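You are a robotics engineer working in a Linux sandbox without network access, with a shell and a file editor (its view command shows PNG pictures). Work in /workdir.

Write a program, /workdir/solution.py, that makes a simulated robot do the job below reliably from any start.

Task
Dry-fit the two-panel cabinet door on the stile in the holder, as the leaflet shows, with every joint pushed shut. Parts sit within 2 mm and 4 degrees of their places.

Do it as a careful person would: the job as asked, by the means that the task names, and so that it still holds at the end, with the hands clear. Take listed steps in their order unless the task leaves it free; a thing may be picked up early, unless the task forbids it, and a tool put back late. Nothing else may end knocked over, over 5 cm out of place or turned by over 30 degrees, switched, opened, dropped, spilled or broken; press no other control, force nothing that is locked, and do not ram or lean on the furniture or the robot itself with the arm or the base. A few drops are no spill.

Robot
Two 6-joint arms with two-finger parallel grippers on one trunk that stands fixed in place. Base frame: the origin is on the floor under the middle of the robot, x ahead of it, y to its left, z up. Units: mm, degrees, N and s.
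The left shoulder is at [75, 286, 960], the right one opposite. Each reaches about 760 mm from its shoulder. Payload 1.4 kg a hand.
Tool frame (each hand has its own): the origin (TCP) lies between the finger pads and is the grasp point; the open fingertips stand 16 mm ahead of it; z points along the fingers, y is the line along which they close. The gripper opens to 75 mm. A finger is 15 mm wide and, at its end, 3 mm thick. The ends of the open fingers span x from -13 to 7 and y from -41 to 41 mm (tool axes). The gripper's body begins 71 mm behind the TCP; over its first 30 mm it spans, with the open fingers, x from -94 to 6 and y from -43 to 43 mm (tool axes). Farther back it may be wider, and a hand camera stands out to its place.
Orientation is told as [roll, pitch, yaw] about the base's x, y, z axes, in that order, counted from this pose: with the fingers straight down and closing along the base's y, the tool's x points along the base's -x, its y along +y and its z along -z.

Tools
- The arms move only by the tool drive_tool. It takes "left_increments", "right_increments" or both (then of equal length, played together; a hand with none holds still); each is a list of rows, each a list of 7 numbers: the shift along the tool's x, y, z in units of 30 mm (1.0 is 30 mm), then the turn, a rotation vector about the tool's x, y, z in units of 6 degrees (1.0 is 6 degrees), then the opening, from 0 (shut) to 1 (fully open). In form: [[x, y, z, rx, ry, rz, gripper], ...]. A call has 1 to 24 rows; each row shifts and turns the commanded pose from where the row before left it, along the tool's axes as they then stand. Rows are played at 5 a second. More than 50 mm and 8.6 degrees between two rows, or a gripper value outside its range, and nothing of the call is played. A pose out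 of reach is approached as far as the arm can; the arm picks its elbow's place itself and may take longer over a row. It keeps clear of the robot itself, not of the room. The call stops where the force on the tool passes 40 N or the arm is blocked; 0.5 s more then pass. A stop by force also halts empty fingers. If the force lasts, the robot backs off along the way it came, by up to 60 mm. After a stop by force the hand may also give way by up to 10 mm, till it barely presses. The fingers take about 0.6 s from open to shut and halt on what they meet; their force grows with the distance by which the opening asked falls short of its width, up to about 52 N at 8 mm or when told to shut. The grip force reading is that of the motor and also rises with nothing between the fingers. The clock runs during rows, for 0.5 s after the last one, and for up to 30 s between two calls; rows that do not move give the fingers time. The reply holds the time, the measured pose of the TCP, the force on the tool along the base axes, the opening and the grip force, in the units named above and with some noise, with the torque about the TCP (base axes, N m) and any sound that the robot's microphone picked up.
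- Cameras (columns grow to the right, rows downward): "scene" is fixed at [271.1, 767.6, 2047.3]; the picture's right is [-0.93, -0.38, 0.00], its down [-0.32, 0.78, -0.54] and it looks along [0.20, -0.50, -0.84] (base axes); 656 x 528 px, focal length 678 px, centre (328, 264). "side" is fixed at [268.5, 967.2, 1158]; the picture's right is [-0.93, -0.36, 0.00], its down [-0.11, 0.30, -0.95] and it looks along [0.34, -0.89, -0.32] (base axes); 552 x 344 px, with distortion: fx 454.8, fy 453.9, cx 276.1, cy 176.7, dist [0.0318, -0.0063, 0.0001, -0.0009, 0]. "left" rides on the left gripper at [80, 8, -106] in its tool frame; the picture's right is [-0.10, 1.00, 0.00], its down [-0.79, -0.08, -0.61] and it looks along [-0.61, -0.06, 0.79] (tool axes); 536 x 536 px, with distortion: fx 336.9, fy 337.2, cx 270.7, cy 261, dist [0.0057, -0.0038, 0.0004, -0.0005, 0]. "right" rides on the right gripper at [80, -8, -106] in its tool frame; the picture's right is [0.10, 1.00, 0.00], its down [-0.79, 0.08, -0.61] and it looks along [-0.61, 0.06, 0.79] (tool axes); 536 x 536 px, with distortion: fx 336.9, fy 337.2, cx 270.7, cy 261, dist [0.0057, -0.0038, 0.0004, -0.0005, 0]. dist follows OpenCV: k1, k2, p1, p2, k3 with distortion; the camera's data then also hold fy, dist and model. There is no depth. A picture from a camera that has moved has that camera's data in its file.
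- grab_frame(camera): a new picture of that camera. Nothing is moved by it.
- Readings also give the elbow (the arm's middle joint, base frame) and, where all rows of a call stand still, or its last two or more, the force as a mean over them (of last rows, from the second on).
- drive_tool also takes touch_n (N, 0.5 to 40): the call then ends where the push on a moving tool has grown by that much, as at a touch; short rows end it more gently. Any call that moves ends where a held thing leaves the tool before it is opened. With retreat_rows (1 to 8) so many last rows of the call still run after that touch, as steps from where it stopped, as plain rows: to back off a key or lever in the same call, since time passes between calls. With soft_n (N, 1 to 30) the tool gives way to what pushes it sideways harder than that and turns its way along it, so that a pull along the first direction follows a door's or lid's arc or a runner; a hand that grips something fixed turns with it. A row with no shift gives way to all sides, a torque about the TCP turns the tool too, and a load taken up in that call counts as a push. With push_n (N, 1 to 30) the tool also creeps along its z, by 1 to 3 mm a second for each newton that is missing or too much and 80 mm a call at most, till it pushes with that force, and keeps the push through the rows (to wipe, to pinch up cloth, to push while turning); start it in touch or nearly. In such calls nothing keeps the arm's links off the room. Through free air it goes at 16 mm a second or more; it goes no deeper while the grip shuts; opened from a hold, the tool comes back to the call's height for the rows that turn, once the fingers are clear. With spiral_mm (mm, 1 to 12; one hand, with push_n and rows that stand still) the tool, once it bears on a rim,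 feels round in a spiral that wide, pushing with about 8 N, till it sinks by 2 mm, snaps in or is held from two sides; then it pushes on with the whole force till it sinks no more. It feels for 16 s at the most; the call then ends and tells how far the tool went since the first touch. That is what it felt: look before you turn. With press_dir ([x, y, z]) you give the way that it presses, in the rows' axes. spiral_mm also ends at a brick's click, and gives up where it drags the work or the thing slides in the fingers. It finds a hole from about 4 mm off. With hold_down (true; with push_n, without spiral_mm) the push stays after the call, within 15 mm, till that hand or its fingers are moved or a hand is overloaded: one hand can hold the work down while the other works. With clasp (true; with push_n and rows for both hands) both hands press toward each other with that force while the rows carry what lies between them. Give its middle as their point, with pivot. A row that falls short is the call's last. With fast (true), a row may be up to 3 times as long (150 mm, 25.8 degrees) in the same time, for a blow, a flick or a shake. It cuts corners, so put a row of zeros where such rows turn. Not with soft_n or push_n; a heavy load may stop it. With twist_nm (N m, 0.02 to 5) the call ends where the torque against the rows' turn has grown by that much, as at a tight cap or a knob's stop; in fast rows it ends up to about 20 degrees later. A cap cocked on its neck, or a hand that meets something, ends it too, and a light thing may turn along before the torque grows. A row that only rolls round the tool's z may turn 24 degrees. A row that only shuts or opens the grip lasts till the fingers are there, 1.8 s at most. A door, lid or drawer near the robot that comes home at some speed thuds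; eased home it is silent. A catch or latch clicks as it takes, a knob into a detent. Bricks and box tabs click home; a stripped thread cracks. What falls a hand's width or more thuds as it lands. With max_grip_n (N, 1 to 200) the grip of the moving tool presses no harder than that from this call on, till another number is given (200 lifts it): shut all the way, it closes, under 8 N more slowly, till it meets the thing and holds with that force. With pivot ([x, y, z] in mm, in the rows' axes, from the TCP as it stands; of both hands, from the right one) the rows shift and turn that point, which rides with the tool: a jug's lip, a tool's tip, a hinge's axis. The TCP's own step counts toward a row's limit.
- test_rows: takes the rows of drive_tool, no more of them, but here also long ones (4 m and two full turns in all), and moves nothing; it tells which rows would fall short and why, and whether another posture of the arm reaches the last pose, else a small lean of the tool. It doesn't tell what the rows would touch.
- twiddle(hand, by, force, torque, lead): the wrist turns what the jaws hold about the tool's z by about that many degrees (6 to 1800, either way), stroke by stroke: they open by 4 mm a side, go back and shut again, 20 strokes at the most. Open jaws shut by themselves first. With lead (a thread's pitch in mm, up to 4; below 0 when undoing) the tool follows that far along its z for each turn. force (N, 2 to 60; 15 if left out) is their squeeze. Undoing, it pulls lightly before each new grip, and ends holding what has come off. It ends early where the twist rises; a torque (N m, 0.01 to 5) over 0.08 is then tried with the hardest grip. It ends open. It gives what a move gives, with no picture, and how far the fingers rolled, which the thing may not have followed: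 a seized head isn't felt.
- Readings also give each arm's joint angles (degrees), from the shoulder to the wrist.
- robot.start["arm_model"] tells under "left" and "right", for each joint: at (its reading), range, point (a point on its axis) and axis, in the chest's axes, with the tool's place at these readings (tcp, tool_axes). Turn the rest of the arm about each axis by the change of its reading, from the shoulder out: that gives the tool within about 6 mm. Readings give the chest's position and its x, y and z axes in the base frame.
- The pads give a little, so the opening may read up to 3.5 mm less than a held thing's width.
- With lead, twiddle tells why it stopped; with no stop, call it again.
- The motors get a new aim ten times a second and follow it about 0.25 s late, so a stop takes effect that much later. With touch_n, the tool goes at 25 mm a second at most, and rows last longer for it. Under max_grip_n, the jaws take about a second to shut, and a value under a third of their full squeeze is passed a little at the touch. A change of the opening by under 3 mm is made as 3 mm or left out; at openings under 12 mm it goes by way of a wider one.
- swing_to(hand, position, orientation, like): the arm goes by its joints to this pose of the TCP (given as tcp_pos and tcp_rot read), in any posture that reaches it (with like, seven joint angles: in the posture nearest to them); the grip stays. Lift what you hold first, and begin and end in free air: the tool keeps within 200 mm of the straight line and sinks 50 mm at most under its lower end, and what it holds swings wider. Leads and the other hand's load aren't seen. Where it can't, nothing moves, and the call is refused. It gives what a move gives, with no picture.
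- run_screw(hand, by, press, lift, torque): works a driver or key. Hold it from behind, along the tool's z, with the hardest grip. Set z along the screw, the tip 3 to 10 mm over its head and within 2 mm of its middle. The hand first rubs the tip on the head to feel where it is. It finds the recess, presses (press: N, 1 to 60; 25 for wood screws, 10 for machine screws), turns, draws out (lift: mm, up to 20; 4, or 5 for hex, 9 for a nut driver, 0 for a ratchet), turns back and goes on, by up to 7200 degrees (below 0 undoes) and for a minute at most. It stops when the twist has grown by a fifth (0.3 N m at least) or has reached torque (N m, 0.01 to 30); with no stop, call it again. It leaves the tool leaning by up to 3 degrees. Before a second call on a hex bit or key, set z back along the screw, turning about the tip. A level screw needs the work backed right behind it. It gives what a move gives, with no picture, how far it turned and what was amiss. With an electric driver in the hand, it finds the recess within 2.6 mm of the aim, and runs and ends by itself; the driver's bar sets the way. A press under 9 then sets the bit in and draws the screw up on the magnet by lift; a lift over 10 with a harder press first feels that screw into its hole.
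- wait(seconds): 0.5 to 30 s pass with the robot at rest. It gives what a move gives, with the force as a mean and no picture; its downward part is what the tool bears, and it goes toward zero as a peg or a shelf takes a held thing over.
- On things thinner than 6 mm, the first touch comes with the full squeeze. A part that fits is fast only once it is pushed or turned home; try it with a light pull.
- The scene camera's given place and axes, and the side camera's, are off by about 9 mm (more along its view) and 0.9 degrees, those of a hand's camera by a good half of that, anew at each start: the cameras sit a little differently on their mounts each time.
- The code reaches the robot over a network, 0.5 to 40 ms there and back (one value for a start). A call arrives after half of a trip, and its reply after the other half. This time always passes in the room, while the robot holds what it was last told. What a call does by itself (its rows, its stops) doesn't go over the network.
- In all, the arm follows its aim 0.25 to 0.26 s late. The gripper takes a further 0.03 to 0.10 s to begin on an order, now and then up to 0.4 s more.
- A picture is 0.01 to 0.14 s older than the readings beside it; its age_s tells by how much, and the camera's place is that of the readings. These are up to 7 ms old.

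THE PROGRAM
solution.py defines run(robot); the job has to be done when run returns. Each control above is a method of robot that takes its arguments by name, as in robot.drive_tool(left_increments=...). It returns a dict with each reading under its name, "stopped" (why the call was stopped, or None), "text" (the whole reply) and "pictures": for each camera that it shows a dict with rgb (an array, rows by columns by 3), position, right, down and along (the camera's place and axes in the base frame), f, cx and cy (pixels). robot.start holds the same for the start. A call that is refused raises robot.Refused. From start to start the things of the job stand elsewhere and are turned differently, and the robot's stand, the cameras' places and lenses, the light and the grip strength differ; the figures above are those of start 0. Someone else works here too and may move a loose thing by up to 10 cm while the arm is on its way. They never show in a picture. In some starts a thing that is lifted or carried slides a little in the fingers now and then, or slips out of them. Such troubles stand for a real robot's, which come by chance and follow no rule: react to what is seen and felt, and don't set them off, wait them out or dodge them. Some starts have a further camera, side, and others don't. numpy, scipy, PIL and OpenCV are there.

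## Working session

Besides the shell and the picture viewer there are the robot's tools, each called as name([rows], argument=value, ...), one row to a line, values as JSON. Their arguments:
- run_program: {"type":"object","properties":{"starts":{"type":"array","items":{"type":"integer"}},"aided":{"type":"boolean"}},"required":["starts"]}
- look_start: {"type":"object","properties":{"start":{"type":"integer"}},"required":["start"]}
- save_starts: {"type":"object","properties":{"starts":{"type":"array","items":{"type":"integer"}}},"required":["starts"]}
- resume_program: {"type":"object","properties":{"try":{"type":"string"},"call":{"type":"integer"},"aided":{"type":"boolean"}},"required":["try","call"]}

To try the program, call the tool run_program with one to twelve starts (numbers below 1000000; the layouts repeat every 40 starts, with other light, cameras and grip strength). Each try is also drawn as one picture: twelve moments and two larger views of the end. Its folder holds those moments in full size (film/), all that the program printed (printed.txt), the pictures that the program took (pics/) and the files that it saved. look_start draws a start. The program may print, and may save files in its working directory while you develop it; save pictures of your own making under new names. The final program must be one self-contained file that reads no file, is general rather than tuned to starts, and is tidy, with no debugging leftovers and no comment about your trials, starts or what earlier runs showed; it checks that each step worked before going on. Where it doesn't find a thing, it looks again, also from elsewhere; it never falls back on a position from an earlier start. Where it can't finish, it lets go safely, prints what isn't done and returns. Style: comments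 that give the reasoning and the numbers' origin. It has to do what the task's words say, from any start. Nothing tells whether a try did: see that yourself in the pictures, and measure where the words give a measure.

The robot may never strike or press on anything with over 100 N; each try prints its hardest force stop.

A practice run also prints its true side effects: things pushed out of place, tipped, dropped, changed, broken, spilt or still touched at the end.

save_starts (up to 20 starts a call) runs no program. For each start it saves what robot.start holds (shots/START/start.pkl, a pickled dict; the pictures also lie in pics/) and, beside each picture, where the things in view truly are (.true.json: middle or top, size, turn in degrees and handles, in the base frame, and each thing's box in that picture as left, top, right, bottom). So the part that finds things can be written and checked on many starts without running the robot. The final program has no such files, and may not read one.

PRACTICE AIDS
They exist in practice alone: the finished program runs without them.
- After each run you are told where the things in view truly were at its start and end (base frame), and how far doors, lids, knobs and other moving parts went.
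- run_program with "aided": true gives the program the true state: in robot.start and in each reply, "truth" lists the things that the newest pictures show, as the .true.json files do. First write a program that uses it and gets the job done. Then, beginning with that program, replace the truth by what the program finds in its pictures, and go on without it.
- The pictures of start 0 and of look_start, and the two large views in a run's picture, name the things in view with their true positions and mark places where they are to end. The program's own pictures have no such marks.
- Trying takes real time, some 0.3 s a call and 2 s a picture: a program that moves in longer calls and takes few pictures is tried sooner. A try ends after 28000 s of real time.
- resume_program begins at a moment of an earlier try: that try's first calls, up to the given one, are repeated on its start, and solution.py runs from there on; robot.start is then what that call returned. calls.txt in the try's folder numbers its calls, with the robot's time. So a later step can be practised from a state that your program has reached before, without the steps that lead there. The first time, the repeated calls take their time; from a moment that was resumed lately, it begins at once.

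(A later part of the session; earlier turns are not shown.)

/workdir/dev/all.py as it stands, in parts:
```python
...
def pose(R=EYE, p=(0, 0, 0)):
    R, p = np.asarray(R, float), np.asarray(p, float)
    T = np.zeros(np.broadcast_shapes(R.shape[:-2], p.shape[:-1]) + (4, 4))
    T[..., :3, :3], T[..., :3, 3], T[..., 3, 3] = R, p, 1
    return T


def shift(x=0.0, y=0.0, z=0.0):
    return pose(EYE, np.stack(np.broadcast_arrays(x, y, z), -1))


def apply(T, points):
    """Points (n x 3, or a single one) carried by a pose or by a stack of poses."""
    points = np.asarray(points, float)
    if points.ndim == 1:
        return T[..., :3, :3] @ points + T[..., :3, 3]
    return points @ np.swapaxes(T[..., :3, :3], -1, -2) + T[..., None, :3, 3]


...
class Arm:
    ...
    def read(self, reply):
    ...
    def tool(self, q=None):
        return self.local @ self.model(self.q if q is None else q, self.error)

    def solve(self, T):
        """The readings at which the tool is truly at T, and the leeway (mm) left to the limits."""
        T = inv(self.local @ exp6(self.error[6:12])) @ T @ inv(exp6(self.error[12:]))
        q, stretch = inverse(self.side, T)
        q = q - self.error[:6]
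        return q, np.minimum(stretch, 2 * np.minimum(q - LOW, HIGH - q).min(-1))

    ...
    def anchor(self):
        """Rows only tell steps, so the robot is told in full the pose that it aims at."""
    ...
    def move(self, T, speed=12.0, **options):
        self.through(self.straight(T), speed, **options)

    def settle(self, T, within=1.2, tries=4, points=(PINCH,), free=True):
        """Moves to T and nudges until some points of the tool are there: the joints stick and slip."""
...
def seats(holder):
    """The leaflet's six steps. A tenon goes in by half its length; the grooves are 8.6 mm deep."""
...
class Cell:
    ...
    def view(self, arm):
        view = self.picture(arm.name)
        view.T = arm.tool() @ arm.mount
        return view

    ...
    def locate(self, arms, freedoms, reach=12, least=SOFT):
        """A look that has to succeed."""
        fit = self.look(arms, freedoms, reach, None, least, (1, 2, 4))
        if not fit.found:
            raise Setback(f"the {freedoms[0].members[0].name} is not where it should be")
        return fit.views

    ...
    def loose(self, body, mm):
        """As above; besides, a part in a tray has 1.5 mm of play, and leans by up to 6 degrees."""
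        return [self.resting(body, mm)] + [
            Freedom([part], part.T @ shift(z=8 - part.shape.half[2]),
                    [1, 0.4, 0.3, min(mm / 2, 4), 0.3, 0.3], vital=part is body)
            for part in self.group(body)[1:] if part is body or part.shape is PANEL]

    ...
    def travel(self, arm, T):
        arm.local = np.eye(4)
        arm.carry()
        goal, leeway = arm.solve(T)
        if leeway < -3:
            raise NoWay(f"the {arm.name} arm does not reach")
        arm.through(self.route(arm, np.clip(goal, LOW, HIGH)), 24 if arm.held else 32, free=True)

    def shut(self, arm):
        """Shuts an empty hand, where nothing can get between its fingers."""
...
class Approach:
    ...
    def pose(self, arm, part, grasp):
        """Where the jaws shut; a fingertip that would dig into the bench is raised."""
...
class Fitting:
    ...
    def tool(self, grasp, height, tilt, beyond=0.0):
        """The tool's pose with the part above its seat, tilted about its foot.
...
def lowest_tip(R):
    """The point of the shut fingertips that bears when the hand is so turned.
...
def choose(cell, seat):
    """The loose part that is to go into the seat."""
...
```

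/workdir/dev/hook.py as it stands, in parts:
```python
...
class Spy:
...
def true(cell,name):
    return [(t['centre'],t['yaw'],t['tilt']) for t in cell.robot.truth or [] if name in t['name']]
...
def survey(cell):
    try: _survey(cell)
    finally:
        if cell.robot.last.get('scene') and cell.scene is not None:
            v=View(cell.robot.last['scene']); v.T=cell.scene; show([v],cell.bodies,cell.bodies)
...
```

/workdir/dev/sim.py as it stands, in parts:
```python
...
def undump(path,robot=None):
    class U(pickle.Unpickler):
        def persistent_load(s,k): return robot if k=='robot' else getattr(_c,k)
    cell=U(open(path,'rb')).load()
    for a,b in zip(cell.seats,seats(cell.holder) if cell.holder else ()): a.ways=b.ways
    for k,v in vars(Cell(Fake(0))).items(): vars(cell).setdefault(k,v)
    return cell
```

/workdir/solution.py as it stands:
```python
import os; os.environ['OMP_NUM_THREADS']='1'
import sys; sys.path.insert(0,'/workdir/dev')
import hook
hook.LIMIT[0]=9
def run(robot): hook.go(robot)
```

```bash
cd /workdir; f(){ ./trc $1 | grep -v "still\|] groove\|] above" | awk -F'[][]' -v a=$2 -v b=$3 '$2>=a && $2<=b' | cut -c1-${4:-190}; }; f 137 880 1570 150 | grep -v "] look\|show\|] line\|] down" | tail -42; echo; f 122 1250 1390 170 | grep -v "] look\|show\|] line" | tail -32; f 122 1378 1386 200 | grep "] look"
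```

```text
[956] entered [0.6 3.2 18.5 0.6 1.5 19.2] [-2.1 0.2 0.6] [-0.5 -0.5 -0.6]
[973] entered [-0.3 -0.9 16.3 -0.3 -1.4 21.5] [0.1 -0.3 -0.3] [-0.1 -0.3 -0.2]
[1002] entered [1.5 -0. 18.8 1.5 0.7 19.1] [-0.5 0.5 -0.9] [-0.3 0.2 -0.1]
[1029] entered [-1.3 0. 16.5 -1.4 1.7 21.3] [-0.3 0.2 0.7] [-0.5 0.1 0.1]
[1030] PRINT setback: the stile does not go in
[1030] SETBACK the stile does not go in
[1036] ===== upper stile
[1041] check grip [43.7 36.8 43. 37. 35.1 34.2 32.8 31.2 45.5 32.8 30.9 31.8 -45.5] [1.7 -0. 0.1 0.2 -0. -0.1]
[1041] plan 1.7 left [-29.3 10.2 -0.1 -0.3 127.1 -127.2] None (np.float64(-0.0), 17)
[1074] entered [0.1 -0.5 17.5 0.1 3. 20.9] [-0.8 -0.4 -0.7] [-0.8 -0.5 -0.2]
[1102] entered [-0.3 -0.2 17.7 -0.3 1.9 20.3] [-0.7 0.6 -0.8] [-0.3 0.1 -0.2]
[1129] entered [-0.2 1.8 19.1 -0.2 4.9 19.2] [-2.7 1.2 -0.3] [-0.3 -0.2 0.1]
[1153] entered [-1. -1.3 17. -1.1 1.1 21.] [-1.7 0.6 1.5] [-0.3 0.1 -0.]
[1184] entered [2.5 1.4 19.1 2.5 -0. 19.1] [0.6 -0.2 -0.3] [-0.2 -0.2 0.]
[1202] entered [-1.9 -0.2 17.3 -2. 1. 20.5] [-0.1 0.7 0.1] [-0.2 -0.1 0.]
[1203] PRINT setback: the stile does not go in
[1203] SETBACK the stile does not go in
[1209] ===== upper stile
[1214] check grip [44.4 37.8 44.4 37.1 37.5 36. 37. 34.1 35.5 32.7 36.5 33. -27.9] [-0.1 -0.1 -0.2 -0.2 -0.1 -0.]
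[1214] plan 2.0 left [-28.7 10.2 -0.1 -0.3 127.1 -127.2] None (np.float64(-0.0), 14)
[1231] entered [-0.5 -0.8 16.5 -0.6 0.6 21.8] [1.7 -0.6 -1.7] [-0.4 0.3 -0.1]
[1262] entered [-0.4 0.5 19.2 -0.4 0.7 19.] [0.7 0.5 -0.3] [-0.4 -0. -0.]
[1295] entered [-0.4 1.6 19.1 -0.4 1.1 19.2] [0.3 -1.8 -0.4] [-0.4 0.1 -0.]
[1328] entered [-0.7 -1.6 17. -0.7 -2.9 20.9] [-3. 1.8 -0.3] [-0.3 -0. -0.]
[1343] entered [2. -0.5 18.9 2. -1.3 18.9] [2. 0.6 -1.2] [-0.3 -0.1 -0.1]
[1380] entered [-1. -0.1 16.5 -1.1 -0.9 21.4] [0. -0.5 -0.5] [-0.3 0.3 -0.]
[1381] PRINT setback: the stile does not go in
[1381] SETBACK the stile does not go in
[1387] ===== upper stile
[1392] check grip [42.6 37.3 42.8 37.4 37. 36.2 31.3 25.4 43.2 31.2 32. 32.7 -25.6] [2.1 -0.1 -0.1 -0.2 -0.1 0.]
[1392] plan 2.7 left [-28.5 10.3 -0.1 -0.3 127.2 -127.1] None (np.float64(-0.0), 17)
[1413] entered [-0.8 -0.4 16.5 -0.8 0.6 21.5] [0.1 -0.8 -0.5] [-0.6 -0.1 -0.]
[1448] entered [-0.6 -1. 16.3 -0.7 -1.4 21.5] [1.7 -0.5 0.1] [-0.1 0.2 0.]
[1487] entered [-0.1 -0.2 16.2 -0.2 -0.7 21.7] [-0.2 -0.4 -1.1] [-0.2 0.3 0.]
[1505] entered [0.1 -1.8 16.9 0.1 -4.3 21.2] [1.7 -0.9 1.9] [0. 0.1 -0.]
[1523] entered [1.3 0. 19.1 1.3 -1.3 18.9] [1.2 -0.7 -0.8] [-0.1 0. 0.1]
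[1556] entered [-3.1 0.2 11.8 -3.1 0.3 8.5] [1.3 -1.1 -0.8] [0.6 0.8 0.7]
[1561] seated upper stile [-0.4 -1.5 19.6 -1. 0.2 -0.] [-0.2 0.5 -0.]
[1564] seated upper stile [0.1 -1.9 20.7 -0.5 0.1 -0.2] [-0.7 0. -0.3]
[1567] seated upper stile [-0.1 -1.1 20.1 -0.6 0.1 0.1] [-1.1 -0.7 -1.]
[1567] PRINT setback: the stile is not in its seat
[1567] SETBACK the stile is not in its seat

[1258] press right 0 18 give 6.2 pitch 90 sunk 4.0 [-0.3 0.2 5.1 -0.3 0.2 4.4] [-1.6 -0.2 -0.1] [-0.2]
[1262] press right 0 27 give 6.2 pitch 90 sunk 5.7 [0. -0. 0. 0. -0. 0.] [-3.2 -1.3 -0.4] [-0.5]
[1265] seated upper middle tenon [0. 0. 0.1 0. 0. -0.2] [-0.3]
[1265] true -0.06244320768806588 [([546.0, -110.0, 926.0], -90.0, 1)]
[1265] ===== upper right tenon
[1270] plan 1.6 right [0. -5.4 18.3 -107.3 107.3 33.8] {'lean': 0, 'slant': 0, 'spare': 20, 'cost': 0.0} (np.float64(-0.0), 6)
[1280] clamped 18.5 [-1.4 0. 0.2 0. -0.1 0.]
[1282] lifted True [483.1 -409.7 796.2] [0.3 -0.9 -0.] [0. -0. 1.] [([480.0, -401.0, 795.0], -70.0, 0)]
[1282] plan 1.5 right [-0. -3.1 18.7 -109.7 109.7 30.4] None (np.float64(-0.0), 6)
[1300] down [-0.9 -0.4 16.8 -0.9 -0.5 16.8] [-1.4 0.4 0.]
[1304] entered [-0.6 2.8 11.7 -0.6 2.9 11.7] [1.5 0.2 1.] [0.5]
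[1306] push 14 [-1.1 4.6 7. -1.1 4.6 7.] [1.3 -0.6 1.3] give 4.9
[1308] seen [-0.7 1.8 5.5 -0.7 1.7 5.5] [-1.5 0. -0.8 -0. -0.6 -0.1] [-0.2]
[1313] seated upper right tenon [-0.2 0.3 8. -0.2 0.3 8.1] [-0.2]
[1327] press right 0 18 give 5.6 pitch 90 sunk 7.9 [0. 0. 0. 0. 0. 0.] [-1.9 2.7 -1.1] [0.]
[1330] seated upper right tenon [-0.1 -0. -0.3 -0.1 0.1 -0.2] [-0.2]
[1330] true -0.2662403596064369 [([546.0, -267.0, 926.0], -90.0, 1)]
[1330] ===== upper stile
[1335] plan 2.2 right [-32. 11. 0. 90. -0. -0.] {'lean': 0, 'slant': 0, 'spare': 20, 'cost': 0.0} (np.float64(-0.0), 17)
[1347] clamped 44.7 [-0.7 0. 0.9 -0. 0. 0.]
[1349] lifted True [373.6 -112.2 796.5] [-0. -1. 0.] [-1. 0. 0.] [([371.0, -104.0, 794.0], -91.0, 90)]
[1349] plan 1.7 right [-32.6 10.3 0.1 90. -0.3 0.] None (np.float64(-0.0), 17)
[1370] down [0.1 -0.4 17.2 0.1 -0.8 16.6] [0.5 1.1 0.2]
[1374] entered [0.9 -0.3 11.1 0.9 -1.6 11.1] [-0.8 -0.2 -0.2] [-0.1 -0.2 0.1]
[1379] seated upper stile [0.5 -2.4 20.7 -0.1 -0.4 0.3] [-0.6 -0.3 -0.2]
[1382] seated upper stile [0.6 -2.2 21.1 -0. 0.3 0.1] [-0.4 -0.3 -0.]
[1385] seated upper stile [0.7 -2. 21. 0.1 0.2 0.3] [-0.3 -0.1 -0.1]
[1385] PRINT setback: the stile is not in its seat
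[1385] SETBACK the stile is not in its seat
[1390] ===== upper stile
[1379] look L347 ['left', 'right'] True sup 0.72/731 | stile 0.91/290 [0.3 0. 1.3 0.1 -3.2 -0.] | stile 0.72/699 [-0.2 -0. 0. 0. 0. 0.] | rail 0.59/94 [-0.4 -0. 0. -0.4 0. -0.1] | rail 0.58/172 [-0.1 
[1382] look L348 ['left', 'right'] True sup 0.73/956 | stile 0.90/262 [0.3 0. -0.1 -0.6 -0.1 -0.] | stile 0.72/814 [0. -0. 0.1 0. -0. -0.] | rail 0.72/160 [-0.3 0.1 0. -0.2 0. 0.1] | rail 0.56/168 [0.
[1385] look L349 ['left', 'right'] True sup 0.74/1125 | stile 0.80/385 [0.4 0. -0.1 -0.2 0.1 -0.] | stile 0.73/1007 [0.2 0. 0. -0. -0. -0.] | rail 0.85/199 [-0.5 0.1 0. -0.2 0. 0.1] | rail 0.60/183 [-
```

```bash
cd /workdir; f(){ ./trc $1 | grep -v "still\|] groove\|] above" | awk -F'[][]' -v a=$2 -v b=$3 '$2>=a && $2<=b' | cut -c1-${4:-190}; }; f 134 40 345 170 | grep -v "] look\|show\|] find\|] ev" | head -60
```

```text
[41] examine block right share 0.83/280 like 0.80 [512.1 -265.3 749.9 -0.1 0.1 -105.3]
[43] examine stand right share 0.80/251 like 0.74 [674.3 -250.1 754.2 0.2 -0.2 -81.3]
[45] examine stile right share 0.96/194 like 0.74 [825. -227.3 763. -0. -0.4 -104.4]
[47] examine stile right share 0.98/159 like 0.55 [826.1 -230.2 763.2 0.2 -0.5 -104.]
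[52] examine stile left share 0.98/256 like 0.62 [826.2 -229. 762.7 0.4 -0.3 -104.1]
[57] examine stile right share 0.91/428 like 0.99 [554.9 39.1 750.8 70.2 -67. -67.2]
[62] examine rail left share 0.96/145 like 0.99 [484.5 289.4 750.2 78.2 -53.7 -53.8]
[65] examine rail left share 0.93/232 like 1.00 [532.5 393.5 750.2 67.2 -72.2 -72.2]
[67] examine rail left share 0.91/227 like 1.00 [637.5 545.7 750.5 56.5 -86.4 -87.1]
[67] ===== lower stile
[69] draw near right [793.2 -359.9 785.5] [679.7 -441.9 785.5] 60.0 [751.4 -327.4 762.7 0.3 -0.4 -122.]
[84] examine stile right share 0.83/159 like 0.74 [810.2 -236.2 751.7 63.6 -77.2 -77.1]
[84] draw near right [785. -368.8 762.4] [730.7 -413.1 762.4] 60.0 [779. -287. 751.7 57.8 -84.4 -84.3]
[98] examine stile right share 0.86/182 like 0.82 [810.9 -236.5 750.4 63.6 -77.3 -77.2]
[98] draw near right [785.3 -369. 761.] [731. -413.1 761.] 60.0 [779.5 -287.2 750.4 57.8 -84.5 -84.4]
[116] examine stile right share 0.86/183 like 0.81 [810.4 -237.5 750.3 63.7 -77.3 -77.2]
[116] draw near right [784.7 -370. 760.6] [730.3 -414.1 760.6] 60.0 [779. -288.2 750.3 57.9 -84.6 -84.5]
[130] examine stile right share 0.85/181 like 0.80 [808.5 -239.3 750.3 63.4 -77.6 -77.5]
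[130] draw near right [782. -371.7 760.8] [727.4 -415.5 760.8] 60.0 [776.8 -289.8 750.3 57.6 -84.8 -84.7]
[148] examine stile right share 0.85/177 like 0.81 [806.5 -240.6 750.5 63.1 -78. -77.7]
[148] draw near right [778.8 -372.7 761.3] [740.8 -385.2 761.3] 60.0 [787.5 -258.6 750.5 58.3 -84. -83.8]
[163] examine stile right share 0.83/177 like 0.74 [804.6 -241.1 751.2 62.6 -78.3 -78.]
[163] draw near right [775.8 -373. 762.6] [744.2 -397.5 762.6] 60.0 [786.8 -269.4 751.2 59.2 -82.7 -82.4]
[178] examine stile right share 0.84/178 like 0.73 [802.8 -242.4 751.4 62.3 -78.6 -78.3]
[178] draw near right [773.1 -374.1 763.] [741.3 -398.4 763.] 60.0 [784.8 -270.6 751.4 58.8 -82.9 -82.6]
[190] PRINT setback: the stile keeps changing hands
[190] SETBACK the stile keeps changing hands
[194] ===== lower stile
[198] examine stile right share 0.85/178 like 0.72 [801.2 -243.9 751.6 62.1 -78.9 -78.5]
[198] draw near right [770.7 -375.5 763.3] [667.2 -534.7 763.3] 50.0 [722.9 -411.8 751.6 55.5 -86.8 -86.5]
[213] examine stile right share 0.82/177 like 0.81 [802.8 -244. 750.5 62.7 -78.5 -78.3]
[213] draw near right [773.5 -375.8 761.1] [741.7 -400.1 761.1] 60.0 [784.9 -272.2 750.5 59.2 -82.8 -82.7]
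[229] examine stile right share 0.85/181 like 0.74 [800.2 -245.2 751.1 62.1 -79. -78.7]
[229] draw near right [769.3 -376.6 762.4] [665.2 -535.5 762.4] 50.0 [721.3 -412.8 751.1 55.5 -87. -86.7]
[245] examine stile right share 0.83/174 like 0.80 [801.7 -245.1 750.5 62.6 -78.7 -78.5]
[245] draw near right [771.6 -376.7 761.1] [739.7 -400.8 761.1] 60.0 [783.6 -273.2 750.5 59.1 -83.1 -82.8]
[263] examine stile right share 0.85/180 like 0.74 [798.8 -246.6 751.1 62. -79.2 -78.9]
[263] draw near right [767.3 -377.8 762.3] [735.1 -401.6 762.3] 50.0 [780.5 -274.4 751.1 58.5 -83.6 -83.2]
[277] examine stile right share 0.87/151 like 0.66 [798.3 -248.8 751.1 62.6 -78.6 -78.6]
[279] examine stile right share 0.83/179 like 0.73 [798.4 -246.8 751.4 62. -79.2 -78.9]
[279] draw near right [766.9 -378.1 762.7] [734.7 -401.8 762.7] 50.0 [780.1 -274.7 751.4 58.5 -83.5 -83.2]
[292] examine stile right share 0.86/151 like 0.67 [797.8 -248.5 751.3 62.4 -78.8 -78.6]
[294] examine stile right share 0.56/170 like 0.46 [791.2 -279.3 751.5 62. -79.3 -78.8]
[299] examine stile left share 0.88/163 like 0.71 [797.2 -262.9 748.6 -74.8 -61. 58.9]
[299] draw near right [768. -394.7 762.] [736.2 -419. 762.] 50.0 [779.3 -291.1 748.6 -77.2 -56.4 54.3]
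[316] examine stile right share 0.59/164 like 0.61 [787.4 -279.9 752.8 -73.7 -62.7 60.6]
[318] examine stile right share 0.54/176 like 0.51 [789. -280.8 752.8 -74.5 -61.2 59.6]
[323] examine stile left share 0.78/153 like 0.49 [790.2 -288.3 750.3 92.2 -115.2 -45.2]
[327] examine stile right share 0.75/87 like 0.79 [787.5 -287.6 753.1 64.2 -78.5 -78.5]
[332] examine stile right share 0.84/178 like 0.75 [799.7 -246.4 750.4 62.3 -79. -78.8]
[332] draw near right [768.7 -377.8 761.] [736.6 -401.7 761.] 50.0 [781.5 -274.4 750.4 58.8 -83.4 -83.2]
[340] PRINT setback: the stile keeps changing hands
[340] SETBACK the stile keeps changing hands
[344] ===== lower stile
```

```bash
cd /workdir; f(){ ./trc $1 | grep -v "still\|] groove\|] above" | awk -F'[][]' -v a=$2 -v b=$3 '$2>=a && $2<=b' | cut -c1-${4:-190}; }; f 158 495 514 200 | tail -7; f 130 410 432 200 | tail -7; f 156 320 341 200 | tail -7;  f 127 310 333 200 | tail -7; echo; f 137 66 78 | tail -4; f 156 105 121 | tail -4; f 158 1340 1401 | grep -v "] look" | tail -12
```

```text
[506] true 0.02465433958884944 [([647.0, 199.0, 862.0], -90.0, 180)]
[506] ===== middle rail
[511] show L121
[511] plan 0.6 left [0. 11. -22. 69.3 -69.3 69.3] {'lean': 0, 'slant': 0, 'spare': 20, 'cost': 0.0} (np.float64(-0.0), 0)
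[514] look L122 ['left'] False sup 0.45/120 | rail 0.37/85 [0. 0. 0. 0. 0. 0.] cam 0.0/0.0 1.5s
[514] PRINT setback: the rail is not where it should be
[514] SETBACK the rail is not where it should be
[423] line 4 [0. 0.1 3.6 0.3 0.1 3.6]
[427] look L103 ['left', 'right'] True sup 0.85/607 | rail 0.89/232 [0. 0.2 -0.1 0.4 0.2 -0.1] | stile 0.83/259 [0.1 0. -0. -0.5 0. -0.] | rail 0.00/2 [0. 0. 0. 0. 0. 0.] | rail 0.00/2 [0. 0. 0. 0. 0.
[427] line 4 [-0.2 -0.1 -0.2 -0.2 -0.1 -0.3]
[428] down [-0.1 -0.2 18. -0.1 -0.4 17.8] [-1.3 0.9 -0.4]
[432] look L104 ['left', 'right'] False sup 0.80/591 | rail 0.86/231 [0. 0. 0. 0. 0. 0.] | stile 0.78/239 [0. 0. 0. 0. 0. 0.] | rail 0.24/13 [0. 0. 0. 0. 0. 0.] | rail 0.24/13 [0. 0. 0. 0. 0. 0.] cam 
[432] PRINT setback: the rail is not where it should be
[432] SETBACK the rail is not where it should be
[329] ===== middle rail
[334] show L094
[334] plan 0.7 left [0. 11. -22. 69.3 -69.3 69.3] {'lean': 0, 'slant': 0, 'spare': 20, 'cost': 0.0} (np.float64(-0.0), 0)
[338] look L095 ['left'] True sup 0.58/154 | rail 0.45/101 [1.8 1.9 0.2 -0. 0.1 -2.1] cam 0.9/0.2 0.9s
[341] look L096 ['left'] False sup 0.43/129 | rail 0.33/98 [0. 0. 0. 0. 0. 0.] cam 0.0/0.0 0.8s
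[341] PRINT setback: the rail is not where it should be
[341] SETBACK the rail is not where it should be
[324] true 0.8577808234566149 [([596.0, 198.0, 862.0], -90.0, 180)]
[324] ===== middle rail
[330] show L082
[330] plan 1.1 left [0. 11. -22. 69.3 -69.3 69.3] {'lean': 0, 'slant': 0, 'spare': 20, 'cost': 0.0} (np.float64(-0.0), 0)
[333] look L083 ['left'] False sup 0.45/173 | rail 0.07/94 [0. 0. 0. 0. 0. 0.] cam 0.0/0.0 1.2s
[333] PRINT setback: the rail is not where it should be
[333] SETBACK the rail is not where it should be

[72] look L032 ['left'] True sup 0.71/372 | block 0.68/211 [2.3 -0.3 1.6 0.1 1.2 0.4] | tenon 0.58/34 [-0.4 0.1 0.1 -2.9 -0.1 0.] cam 6.5/0.9 1.8s
[78] look L033 ['left'] True sup 0.69/416 | block 0.71/218 [-0.2 -0.2 0.2 0.2 0. -0.] | tenon 0.72/34 [-0.2 0. -0.1 -0. 0. 0.] cam 0.9/0.2 1.4s
[78] PRINT setback: the left arm does not reach
[78] SETBACK the left arm does not reach
[121] look L048 ['left', 'right'] True sup 0.79/498 | tenon 0.70/70 [-1.2 0.1 1. -0.1 -4.8 0.] | stile 0.83/180 [-0. 0.1 0.1 -0.5 -0. -0.] cam 2.7/0.2 1.6s
[121] line 4 [1.5 -3.1 -4. 1.5 -3.1 -3.8]
[121] PRINT setback: the right arm does not reach
[121] SETBACK the right arm does not reach
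[1364] seated upper stile [-0.2 0.8 15.6 -0.4 0.1 1.9] [6.9 6.1 5.9]
[1364] joggle left 1.0 [-72.1 0. -15. 90. 0. 155.9] {'lean': 20, 'slant': 0, 'spare': 30.0, 'cost': 0.6400000000000001}
[1368] PRINT setback: the stile is not where it should be
[1368] SETBACK the stile is not where it should be
[1374] ===== upper stile
[1380] seated upper stile [-0.1 -0.3 1.5 -0.1 0.7 -0.] [1.7 0.5 0.9]
[1387] FAR 0 left [-5.9 -4.1 4.7 -1.4 1.3 1.3] [-0.8 -8.2 16. -9.4 -1.7 0.5] [-1.8 -0.2 -1.3]
[1394] FAR 0 left [-9.2 -1.5 2.4 -1.4 0.5 0.7] [-0.4 -6.1 12.5 -7.1 -1.5 0.3] [-11.8 2.9 -4.1]
[1399] drive_tool ["left hand out of reach, approached as far as the arm can: row 1 (row 1: the arm can't take that pose from this posture; short by 12.0 mm and 1.0 degrees)"]
[1401] press left -157.5 18 give 6.9 pitch 42 sunk 0.0 [0. -0. 0. 0. -0. 0.] [6.4 -0.4 2.] [-0.8 -0.5 -0.7]
[1401] PRINT setback: the left arm does not reach
[1401] SETBACK the left arm does not reach
```

```bash
cd /workdir; ls runs/047_start134/film | head -14; python3 - <<'E'
import cv2,glob,numpy as np
ims=[cv2.imread(f'/workdir/runs/047_start{s}/L{n}.jpg') for s,n in ((158,'122'),(156,'096'),(127,'083'))]
cv2.imwrite('/workdir/dev/m.png',np.vstack(ims))
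E
./trc 134 | awk -F'[][]' '$2>=67 && $2<=100' | cut -c1-220
```

```text
00_0s.png
01_1546s.png
02_2709s.png
03_3297s.png
04_3867s.png
05_4151s.png
06_4528s.png
07_4813s.png
08_5051s.png
09_5193s.png
10_5333s.png
11_5471s.png
[67] look L027 ['left'] False sup 0.00/0 cam 0.0/0.0 0.0s
[67] groove rail 1 40 [87.8 103. 61.4 52.7 45.7] 0.48
[67] ev 116 margin 17.8 [22.5 10. 65.]
[67] examine rail left share 0.91/227 like 1.00 [637.5 545.7 750.5 56.5 -86.4 -87.1]
[67] show L028
[67] show L029
[67] ===== lower stile
[69] still leaflet 0.92 7.0
[69] still rail 0.87 5.0
[69] show L030
[69] draw near right [793.2 -359.9 785.5] [679.7 -441.9 785.5] 60.0 [751.4 -327.4 762.7 0.3 -0.4 -122.]
[73] look L031 ['right'] True sup 0.99/141 | stile 0.99/141 [-2. 1.5 0.1 -0.3 0. 0.4] cam 2.1/0.3 1.2s
[81] still leaflet 0.94 7.0
[81] still stile 0.08 6.0
[81] find stile 0.71 [811.5 -231.9 751.1 63.7 -77.2 -77.1]
[84] look L032 ['right'] True sup 0.91/168 cam 0.8/0.1 0.1s
[84] groove stile 1 14 [91.1 105.8 84.1 58.4 40.8] 0.41
[84] ev 65 margin 48.5 [180. 10. 22.5]
[84] examine stile right share 0.83/159 like 0.74 [810.2 -236.2 751.7 63.6 -77.2 -77.1]
[84] show L033
[84] show L034
[84] draw near right [785. -368.8 762.4] [730.7 -413.1 762.4] 60.0 [779. -287. 751.7 57.8 -84.4 -84.3]
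[87] look L035 ['right'] True sup 0.87/242 | stile 0.90/193 [1.6 0.6 -0.1 -0.1 -0.2 0.1] cam 1.6/0.3 0.7s
[95] still leaflet 0.93 5.0
[95] still stile 0.18 11.0
[95] find stile 0.72 [810.6 -235.1 749.7 63.5 -77.5 -77.3]
[98] look L036 ['right'] True sup 0.91/120 cam 0.3/0.0 0.0s
[98] groove stile 1 18 [81. 96.4 73.7 58.1 39.] 0.44
[98] ev 84 margin 53.2 [180. 10. 22.5]
[98] examine stile right share 0.86/182 like 0.82 [810.9 -236.5 750.4 63.6 -77.3 -77.2]
[98] show L037
[98] show L038
[98] draw near right [785.3 -369. 761.] [731. -413.1 761.] 60.0 [779.5 -287.2 750.4 57.8 -84.5 -84.4]
```

View /workdir/dev/m.png

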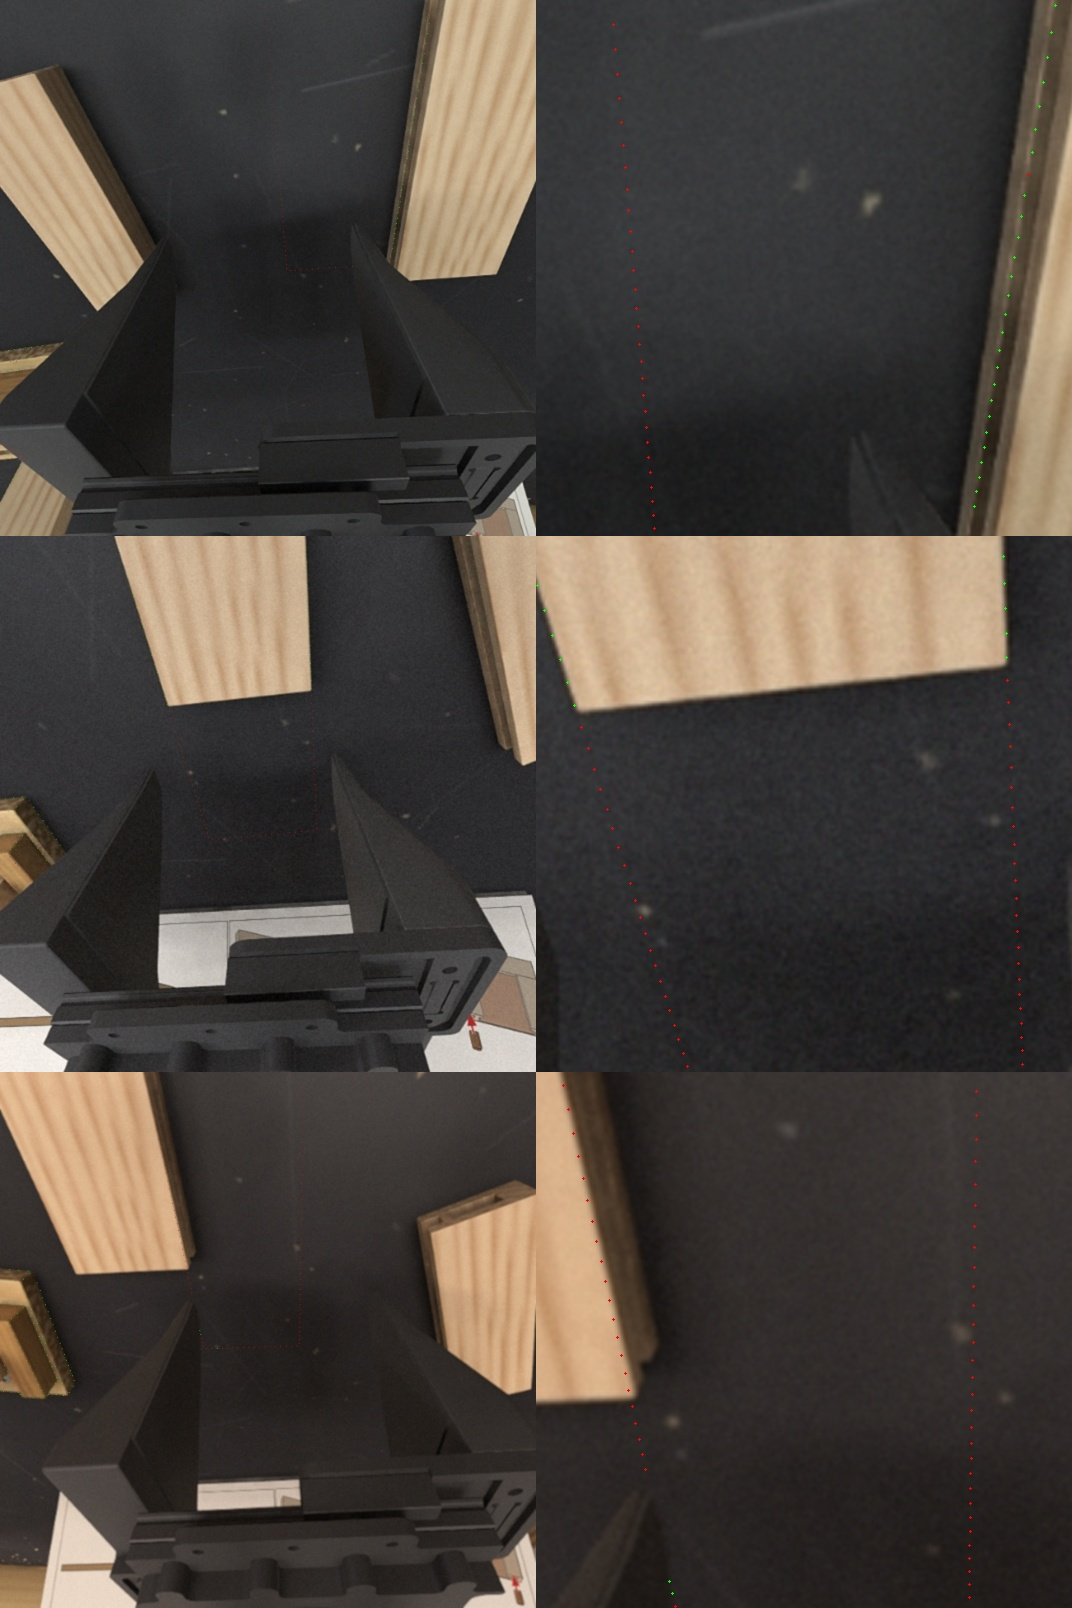

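```bash
cd /workdir; ./trc 158 | grep "draw near\|examine stile\|plan" | head -8 | cut -c1-170; grep -n "FINGER\b\|FINGERTIP\|def hand_shape" -A3 src/d_hand.py | head -60
cat > dev/x1.py <<'E'
from hook import *
import hook, traceback
def go(robot):
    robot=Spy(robot); cell=undump('/workdir/runs/047_start134/state0194.pkl',robot)
    for a in cell.arms: a.read(robot.start); a.anchor()
    try:
        survey(cell)
        part=choose(cell,cell.seats[0]); arm=cell.right; cell.shut(arm)
        def tr():
            cell.view(arm); return [t for t in true(cell,'stile') if t[0][0]>650]
        for pitch,roll,force in [(60,0,4),(60,0,10),(60,90,6),(60,-90,6),(50,0,10),(60,45,8),(75,0,8)]:
            end=-np.sign(part.T[1,0]); spot=apply(part.T,end*150*X); spot[2]=760.5
            R=rz(-5)@ry(-pitch)@DOWN@rz(roll); H=pose(R,spot-R@lowest_tip(R))
            print('== pitch',pitch,'roll',roll,'F',force,'leeway',arm.solve(H)[1].round(),lowest_tip(R))
            try:
                cell.travel(arm,shift(z=35)@H); cell.locate([arm],cell.loose(part,8),30,.38); t0=tr()
                spot=apply(part.T,end*150*X); spot[2]+=10; H=pose(R,spot-R@lowest_tip(R))
                arm.settle(shift(z=4)@H); arm.move(H,speed=3,force=-force*Z,point=16*Z)
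                print(' on',(arm.tool()-H)[:3,3],arm.force)
                for d in (10,20,35):
                    arm.move(shift(-d)@H,speed=4,force=-force*Z-2*X,point=16*Z); print(' ',d,(arm.tool()-H)[:3,3],arm.force)
                arm.move(shift(-35,0,35)@H); print(' ',t0,tr())
                cell.locate([arm],cell.loose(part,12),45,.38)
            except Setback as e: print('SB',e)
    except Exception: print(traceback.format_exc()[-900:])
E
printf 'import os; os.environ["OMP_NUM_THREADS"]="1"\nimport sys\nsys.path.insert(0,"/workdir/dev")\nimport x1\ndef run(robot): x1.go(robot)\n' > solution.py
```

```text
[48] examine stile left share 0.97/425 like 1.00 [447.3 48.3 750.8 72.1 -64.4 -64.5]
[50] examine stile left share 0.92/376 like 0.97 [697.9 246.8 763.1 0.3 -0.4 -61.1]
[52] examine stile left share 0.99/347 like 0.93 [698.5 247.3 763.3 0.1 -0.3 -61.]
[60] plan 2.9 left [-69.9 0. 17.9 0. 135. -0.] {'lean': 10, 'slant': 0, 'spare': 25.0, 'cost': 0.16000000000000003} None
[75] plan 2.3 left [-70.6 -0.1 15.5 -0.5 135.2 0.2] None None
[87] plan 0.7 right [-32.1 -10.8 0.3 0.3 -127.3 -127.1] None (np.float64(-4.0), 21)
[115] plan 2.0 right [-4.9 0. 20.9 175.7 -0. 39.] {'lean': 0, 'slant': 0, 'spare': 20, 'cost': 0.0} None
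[126] plan 1.8 right [-3.1 -0.1 20.4 -175.4 0.1 -39.8] None None
16:FINGERTIP = np.array([5.0, 1.63, 16])   # the tip's corner nearest the camera, off the pad's face
17-
18-
19-def links(side, q):
--
73:FINGER = np.array([[16, -6, 5, 0, 3.2], [0, -12, 5.5, 0, 5.5], [-22, -30, 6, 0.5, 13],
74-                   [-42, -56, 6, 2, 21], [-60, -90, 6, 3, 23]])
75-
76-
--
78:def hand_shape(opening):
79-    """The gripper as it hides things from a camera: two fingers, their rack and the motors."""
80-    shape = Shape()
81-    for sign in (-1, 1):
--
83:                  for z, x0, x1, y0, y1 in FINGER]
84-        for a, b in zip(slices, slices[1:]):
85-            shape.solid(np.vstack([a, b]))
86-    shape.solid(corners((-92, -44, -86), (5, 44, -62)))
--
105:        x0, x1, y0, y1 = (np.interp(-z, -FINGER[:, 0], column) for column in FINGER.T[1:])
106-        r = (y1 - y0) / 2
107-        for x in np.linspace(x0 + r, x1 - r, 4 if z > -40 else 6):
108-            balls += [(x, sign * (y0 + r), z, r, sign) for sign in (-1, 1)]
```

resume_program(try="047_start134", call=194, aided=true)

```text
start 134: the program ran to its end; ended at 761 s after 89 calls; force stops 0; side effects: none; picture: runs/048_start134/film.png
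truly, at the start (base frame, mm): door stile middle [539.0, 69.0, 750.0], turned -88.0 degrees; narrow rail middle [472.0, 319.0, 750.0], turned -71.0 degrees; wide rail middle [522.0, 420.0, 750.0], turned -94.0 degrees; narrow rail middle [628.0, 565.0, 750.0], turned -115.0 degrees; beech tenon middle [455.0, -188.0, 765.0], turned -106.0 degrees; beech tenon middle [438.0, -252.0, 765.0], turned -106.0 degrees; beech tenon middle [504.0, -202.0, 765.0], turned -106.0 degrees; beech tenon middle [486.0, -265.0, 765.0], turned -106.0 degrees; beech tenon middle [552.0, -215.0, 765.0], turned -106.0 degrees; beech tenon middle [534.0, -279.0, 765.0], turned -106.0 degrees; door panel middle [625.0, -224.0, 818.0], turned -82.0 degrees; door panel middle [680.0, -216.0, 818.0], turned -82.0 degrees; door stile middle [806.0, -200.0, 762.0], turned 75.0 degrees; tenon block middle [495.0, -234.0, 749.0], turned -106.0 degrees
truly, at the end (base frame, mm): door stile middle [539.0, 69.0, 750.0], turned -88.0 degrees; narrow rail middle [472.0, 319.0, 750.0], turned -71.0 degrees; wide rail middle [522.0, 420.0, 750.0], turned -94.0 degrees; narrow rail middle [628.0, 565.0, 750.0], turned -115.0 degrees; beech tenon middle [452.0, -189.0, 765.0], turned -104.0 degrees; beech tenon middle [435.0, -253.0, 765.0], turned -104.0 degrees; beech tenon middle [500.0, -201.0, 765.0], turned -105.0 degrees; beech tenon middle [484.0, -265.0, 765.0], turned -104.0 degrees; beech tenon middle [549.0, -214.0, 765.0], turned -105.0 degrees; beech tenon middle [532.0, -277.0, 765.0], turned -104.0 degrees; door panel middle [593.0, -211.0, 818.0], turned -103.0 degrees; door panel middle [649.0, -222.0, 818.0], turned -103.0 degrees; door stile middle [783.0, -217.0, 750.0], turned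 77.0 degrees; panel stand middle [620.0, -217.0, 753.0], turned -103.0 degrees; spray can middle [987.0, -400.0, 829.0], turned -78.0 degrees; lid middle [987.0, -400.0, 913.0], turned -78.0 degrees
== pitch 60 roll 0 F 4 leeway 34.0 [ 3.5  0.  16. ]
 on [ 0.4 -1.2  0.1] [-2.3  0.4  4.8]
  10 [-9.8 -0.8 -0.2] [ 1.9 -0.4  4.4]
  20 [-19.9  -0.7  -0.1] [2.1 0.2 4.9]
  35 [-42.8   0.6 -11.9] [6.1 1.1 4. ]
  [([782.0, -216.0, 750.0], 77.0, 90)] [([782.0, -216.0, 750.0], 77.0, 90)]
== pitch 60 roll 0 F 10 leeway 36.0 [ 3.5  0.  16. ]
SB the right arm was stopped: stopped in row 24 (right hand): the arm was blocked (hand on something outside); the commanded pose is now the measured one
== pitch 60 roll 90 F 6 leeway 53.0 [-0.5 -2.5 16. ]
SB the right arm was stopped: stopped in row 9 (right hand): the arm was blocked (hand on something outside); the commanded pose is now the measured one
== pitch 60 roll -90 F 6 leeway 52.0 [-0.5  2.5 16. ]
 on [-2.2 -0.7 -2.3] [-1.7 -0.5  7.5]
SB the right arm was stopped: stopped in row 8 (right hand): the arm was blocked (forearm on something outside); the commanded pose is now the measured one
== pitch 50 roll 0 F 10 leeway 5.0 [ 3.5  0.  16. ]
SB the right arm was stopped: stopped in row 20 (right hand): the arm was blocked (hand on something outside); the commanded pose is now the measured one
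== pitch 60 roll 45 F 8 leeway 39.0 [ 3.5 -2.5 16. ]
SB the right arm was stopped: stopped in row 18 (right hand): the arm was blocked (hand on something outside); the commanded pose is now the measured one
== pitch 75 roll 0 F 8 leeway 63.0 [ 3.5  0.  16. ]
SB something holds the right arm back
```

```bash
cd /workdir; f(){ ./trc $1 | grep -v "still\|] groove\|] above" | awk -F'[][]' -v a=$2 -v b=$3 '$2>=a && $2<=b' | cut -c1-${4:-190}; }; f 122 55 470 160 | grep -v "] look\|show\|] ev \|] line" | head -90
```

```text
[55] examine stile left share 0.96/435 like 0.38 [620.2 -141.8 773.2 -4.5 0.6 -159.2]
[60] examine stile right share 0.90/363 like 0.57 [620.1 -140.4 774.1 -5.1 0.9 -159.5]
[65] examine stile left share 0.94/429 like 1.00 [374.3 -110.2 751.7 68.9 -69.6 -69.9]
[67] examine rail left share 0.93/227 like 0.97 [435.7 134.5 750.6 61.2 -81.2 -81.2]
[69] examine rail left share 0.84/241 like 1.00 [433. 226.8 750.7 66.5 -73.6 -74.4]
[71] examine rail left share 0.89/227 like 1.00 [396.4 346.1 750.4 60.1 -82.1 -82.9]
[73] find stile 0.65 [710.2 -95.6 775.3 0. -0. -154.7]
[76] examine stile left share 0.59/417 like 0.34 [708.1 -100.3 772.3 -0.6 -2.6 -155.4]
[78] examine stile left share 0.59/323 like 0.78 [710.2 -100.3 774.6 -0.1 0.1 -156.2]
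[83] examine stile right share 0.56/274 like 0.89 [712.5 -102.8 770.5 -3.2 0.1 -158.]
[88] examine stile left share 0.57/357 like 0.74 [721.1 -95.7 774.6 -0.1 0.1 -156.4]
[91] find stile 0.61 [586.1 -154.3 775.3 0. -0. -154.5]
[94] examine stile right share 0.75/370 like 0.34 [596.3 -147.6 776.1 -4.5 -0.6 -158.9]
[97] examine stile right share 0.64/353 like 0.47 [578.1 -158. 777.8 -3.7 1.1 -160.4]
[102] examine stile left share 0.77/407 like 0.52 [599.4 -145.8 775.8 -4.1 -2.6 -159.]
[106] examine stile right share 0.81/306 like 0.83 [597.3 -150.4 782. 0.4 -0.4 -159.5]
[106] ===== lower stile
[108] find stile 0.56 [622. -137.1 775.7 -0.1 -0. -154.7]
[111] examine stile right share 0.91/366 like 0.47 [619.5 -139.2 774. -4.9 -1.6 -159.4]
[114] examine stile right share 0.87/367 like 0.48 [620.8 -141.3 773.8 -5.1 0.6 -159.5]
[119] examine stile left share 0.94/434 like 0.38 [619.9 -141.6 773.2 -4.4 0.6 -159.]
[124] examine stile right share 0.91/363 like 0.60 [620.2 -140.6 774. -5. 0.9 -159.5]
[127] find stile 0.54 [710. -95. 775.2 0. -0. -154.5]
[130] find stile 0.43 [615.8 -145.3 772.1 -0.6 0. -155.7]
[132] find stile 0.47 [577.5 -160. 774.6 -0.2 -0. -153.4]
[134] find stile 0.60 [764. -93.4 763.4 -0.2 0. -157.]
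[136] examine stile left share 0.69/274 like 0.23 [765.6 -81. 766.4 -2.8 -1.8 -157.]
[138] examine stile left share 0.53/314 like 0.63 [767.1 -82.6 766.6 -2.2 0.5 -157.9]
[143] examine stile right share 0.56/288 like 0.61 [766.8 -83.8 765.9 -4. 0.3 -158.8]
[148] examine stile left share 0.53/358 like 0.65 [768. -84.3 765.9 -3.4 0.7 -158.6]
[151] find stile 0.54 [709.9 -94.8 775.3 0. -0. -154.4]
[154] find stile 0.45 [615.9 -149. 769.8 -0.4 0. -155.3]
[156] find stile 0.48 [578.4 -158.6 775. -0.2 -0. -153.7]
[158] find stile 0.57 [527. -184.9 773.9 -0. -0. -154.1]
[162] examine stile right share 0.53/421 like 0.72 [518.7 -190.1 774.9 -0.3 -0.2 -153.2]
[164] examine stile right share 0.47/356 like 0.43 [518. -179.7 779.1 -3.4 2. -158.6]
[168] examine stile left share 0.63/415 like 0.41 [531.4 -176.7 777.6 -3.3 0.3 -157.6]
[173] examine stile right share 0.54/395 like 0.50 [539.3 -169.4 774.8 -0.3 0.5 -161.4]
[173] PRINT setback: not found: stile
[173] SETBACK not found: stile
[177] ===== lower stile
[178] find stile 0.65 [709.6 -94.2 775.1 0. -0. -154.1]
[178] find rail 0.71 [431.6 223.1 750.1 66.5 -73.6 -73.6]
[178] find rail 0.91 [396.6 340.8 750.1 60.2 -81.9 -81.8]
[178] find rail 0.88 [434.8 132.2 749.8 61.6 -80.1 -80.]
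[181] examine stile left share 0.59/413 like 0.33 [703.6 -102. 771.5 -2. -2.1 -155.9]
[183] examine stile left share 0.59/322 like 0.74 [709. -100.4 774.6 -0.1 0. -156.1]
[188] examine stile right share 0.56/276 like 0.88 [715.3 -101.5 770.7 -3.2 0. -158.1]
[193] examine stile left share 0.56/353 like 0.74 [719.8 -96.1 774.6 -0.1 0. -156.4]
[195] examine rail left share 0.88/146 like 0.61 [435. 133. 750.3 61.4 -80.1 -79.9]
[198] examine rail left share 0.83/234 like 1.00 [435. 133.9 750.5 61.7 -80.4 -80.8]
[200] examine rail left share 0.85/251 like 1.00 [432.3 227. 750.8 66.6 -73.6 -74.3]
[202] examine rail left share 0.90/226 like 1.00 [395.6 345.9 750.5 60.1 -82.1 -83.]
[204] find stile 0.52 [709.6 -94.4 775.3 0. -0. -154.4]
[207] find stile 0.44 [616.2 -147.8 770. -0.6 0.1 -155.9]
[209] find stile 0.50 [578.4 -158.3 775.1 -0.2 -0. -153.6]
[211] find stile 0.55 [768.8 -80.4 764.5 -0. 0. -152.3]
[213] examine stile left share 0.59/363 like 0.45 [767.2 -83.8 766.1 -3.7 -1.1 -158.6]
[215] examine stile left share 0.53/305 like 0.68 [767.6 -82.3 766.8 -2.1 0.7 -157.3]
[220] examine stile right share 0.54/282 like 0.55 [764.9 -83.5 766.5 -3.2 0.6 -158.]
[225] examine stile left share 0.58/312 like 0.70 [768.3 -85.3 765.5 -4. 1.2 -159.1]
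[228] find stile 0.59 [586. -154. 775.4 0. -0. -154.2]
[231] examine stile right share 0.75/372 like 0.59 [600.4 -143.3 777.4 -2.3 -0.4 -156.5]
[234] examine stile right share 0.71/361 like 0.58 [605.4 -149.3 778.2 -2.7 1.6 -160.8]
[239] examine stile left share 0.77/406 like 0.54 [599.9 -146.6 775.4 -4. -2.3 -158.8]
[243] examine stile right share 0.77/305 like 0.85 [593.6 -151.7 774.6 -0. -0. -159.5]
[243] plan 0.5 right [7. -0. 20.1 -173.9 0. 46.6] {'lean': 0, 'slant': 0, 'spare': 20, 'cost': 0.0} (np.float64(4.0), 21)
[252] clamped 19.5 [-0.3 -0. -0. 0. 0.1 0.]
[254] lifted True [584.9 -153. 816.3] [-0.9 -0.4 0.1] [0.1 0. 1.] [([611.0, -134.0, 814.0], -160.0, 4)]
[254] plan 0.5 right [8. -0.1 20.2 -173.3 0.1 48.6] None (np.float64(4.0), 21)
[265] wedge [2. 8. 6.5] [0.6 3.5 29. 0.6 3.7 28.7] [3. 1.6 0.7] 19.5
[266] wedge [3 8 0] [-0.6 -4.6 26.3 -0.6 -2.9 26.6] [5.6 1. 0.3] 19.5
[267] wedge [4. 4. 0.] [0.2 -1.9 23.7 0.2 -1.4 26.7] [-1.1 -0.5 -0.2] 19.5
[268] wedge [9 4 0] [0.3 -1.6 21.9 0.3 -1.3 22.5] [4.2 0.3 0.6] 19.5
[270] entered [1.4 0.5 22.4 1.4 0.7 22.9] [4.2 0.3 0.6] []
[280] followed [3.1 210.1 209.7 209.7 2.2] [-0.2 0. 16.3 -0.6 0. -1.4]
[282] seated lower stile [-0. -0. 16.3 -0.5 0.1 -1.6] []
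[298] press right 0 3 give 4.3 pitch 18 sunk 0.6 [-0.2 -0. 16.8 -0.6 0. -0.9] [-0.8 -6.8 -0.5] []
[302] press right 0 5 give 4.4 pitch 18 sunk 0.1 [-0.2 -0. 16.8 -0.6 0. -0.7] [-0.5 -10.9 -0.9] []
[305] seated lower stile [-0.2 0.1 16.7 -0.6 0.1 -0.7] []
[322] press right 0 3 give 4.3 pitch 18 sunk 0.6 [-0.2 0. 16.9 -0.6 -0. -0.5] [-0.7 -7.9 -0.5] []
[325] seated lower stile [-0.2 0.2 17. -0.6 0.1 -0.7] []
[343] press right 0 3 give 4.4 pitch 18 sunk 0.3 [-0.2 0. 17.2 -0.6 -0. -0.5] [-0.9 -7.1 -0.4] []
[346] seated lower stile [-0.1 0.1 17.1 -0.6 0.1 -0.5] []
[365] press right 0 3 give 4.3 pitch 18 sunk 2.4 [-0.2 0. 16.9 -0.6 -0. -0.4] [-0.6 -8.4 -0.7] []
[368] seated lower stile [-0.2 0.2 17.1 -0.6 0.1 -0.5] []
[384] press right 0 3 give 4.3 pitch 18 sunk 2.3 [-0.2 0. 17. -0.6 -0.1 -0.4] [-0.6 -8.5 -0.7] []
[387] seated lower stile [-0.2 0.2 17.2 -0.6 0. -0.5] []
[403] press right 0 3 give 4.3 pitch 18 sunk 2.3 [-0.2 0. 17.1 -0.6 -0.1 -0.4] [-0.5 -9.5 -0.8] []
[406] seated lower stile [-0.2 0.2 17.2 -0.6 0.1 -0.4] []
```

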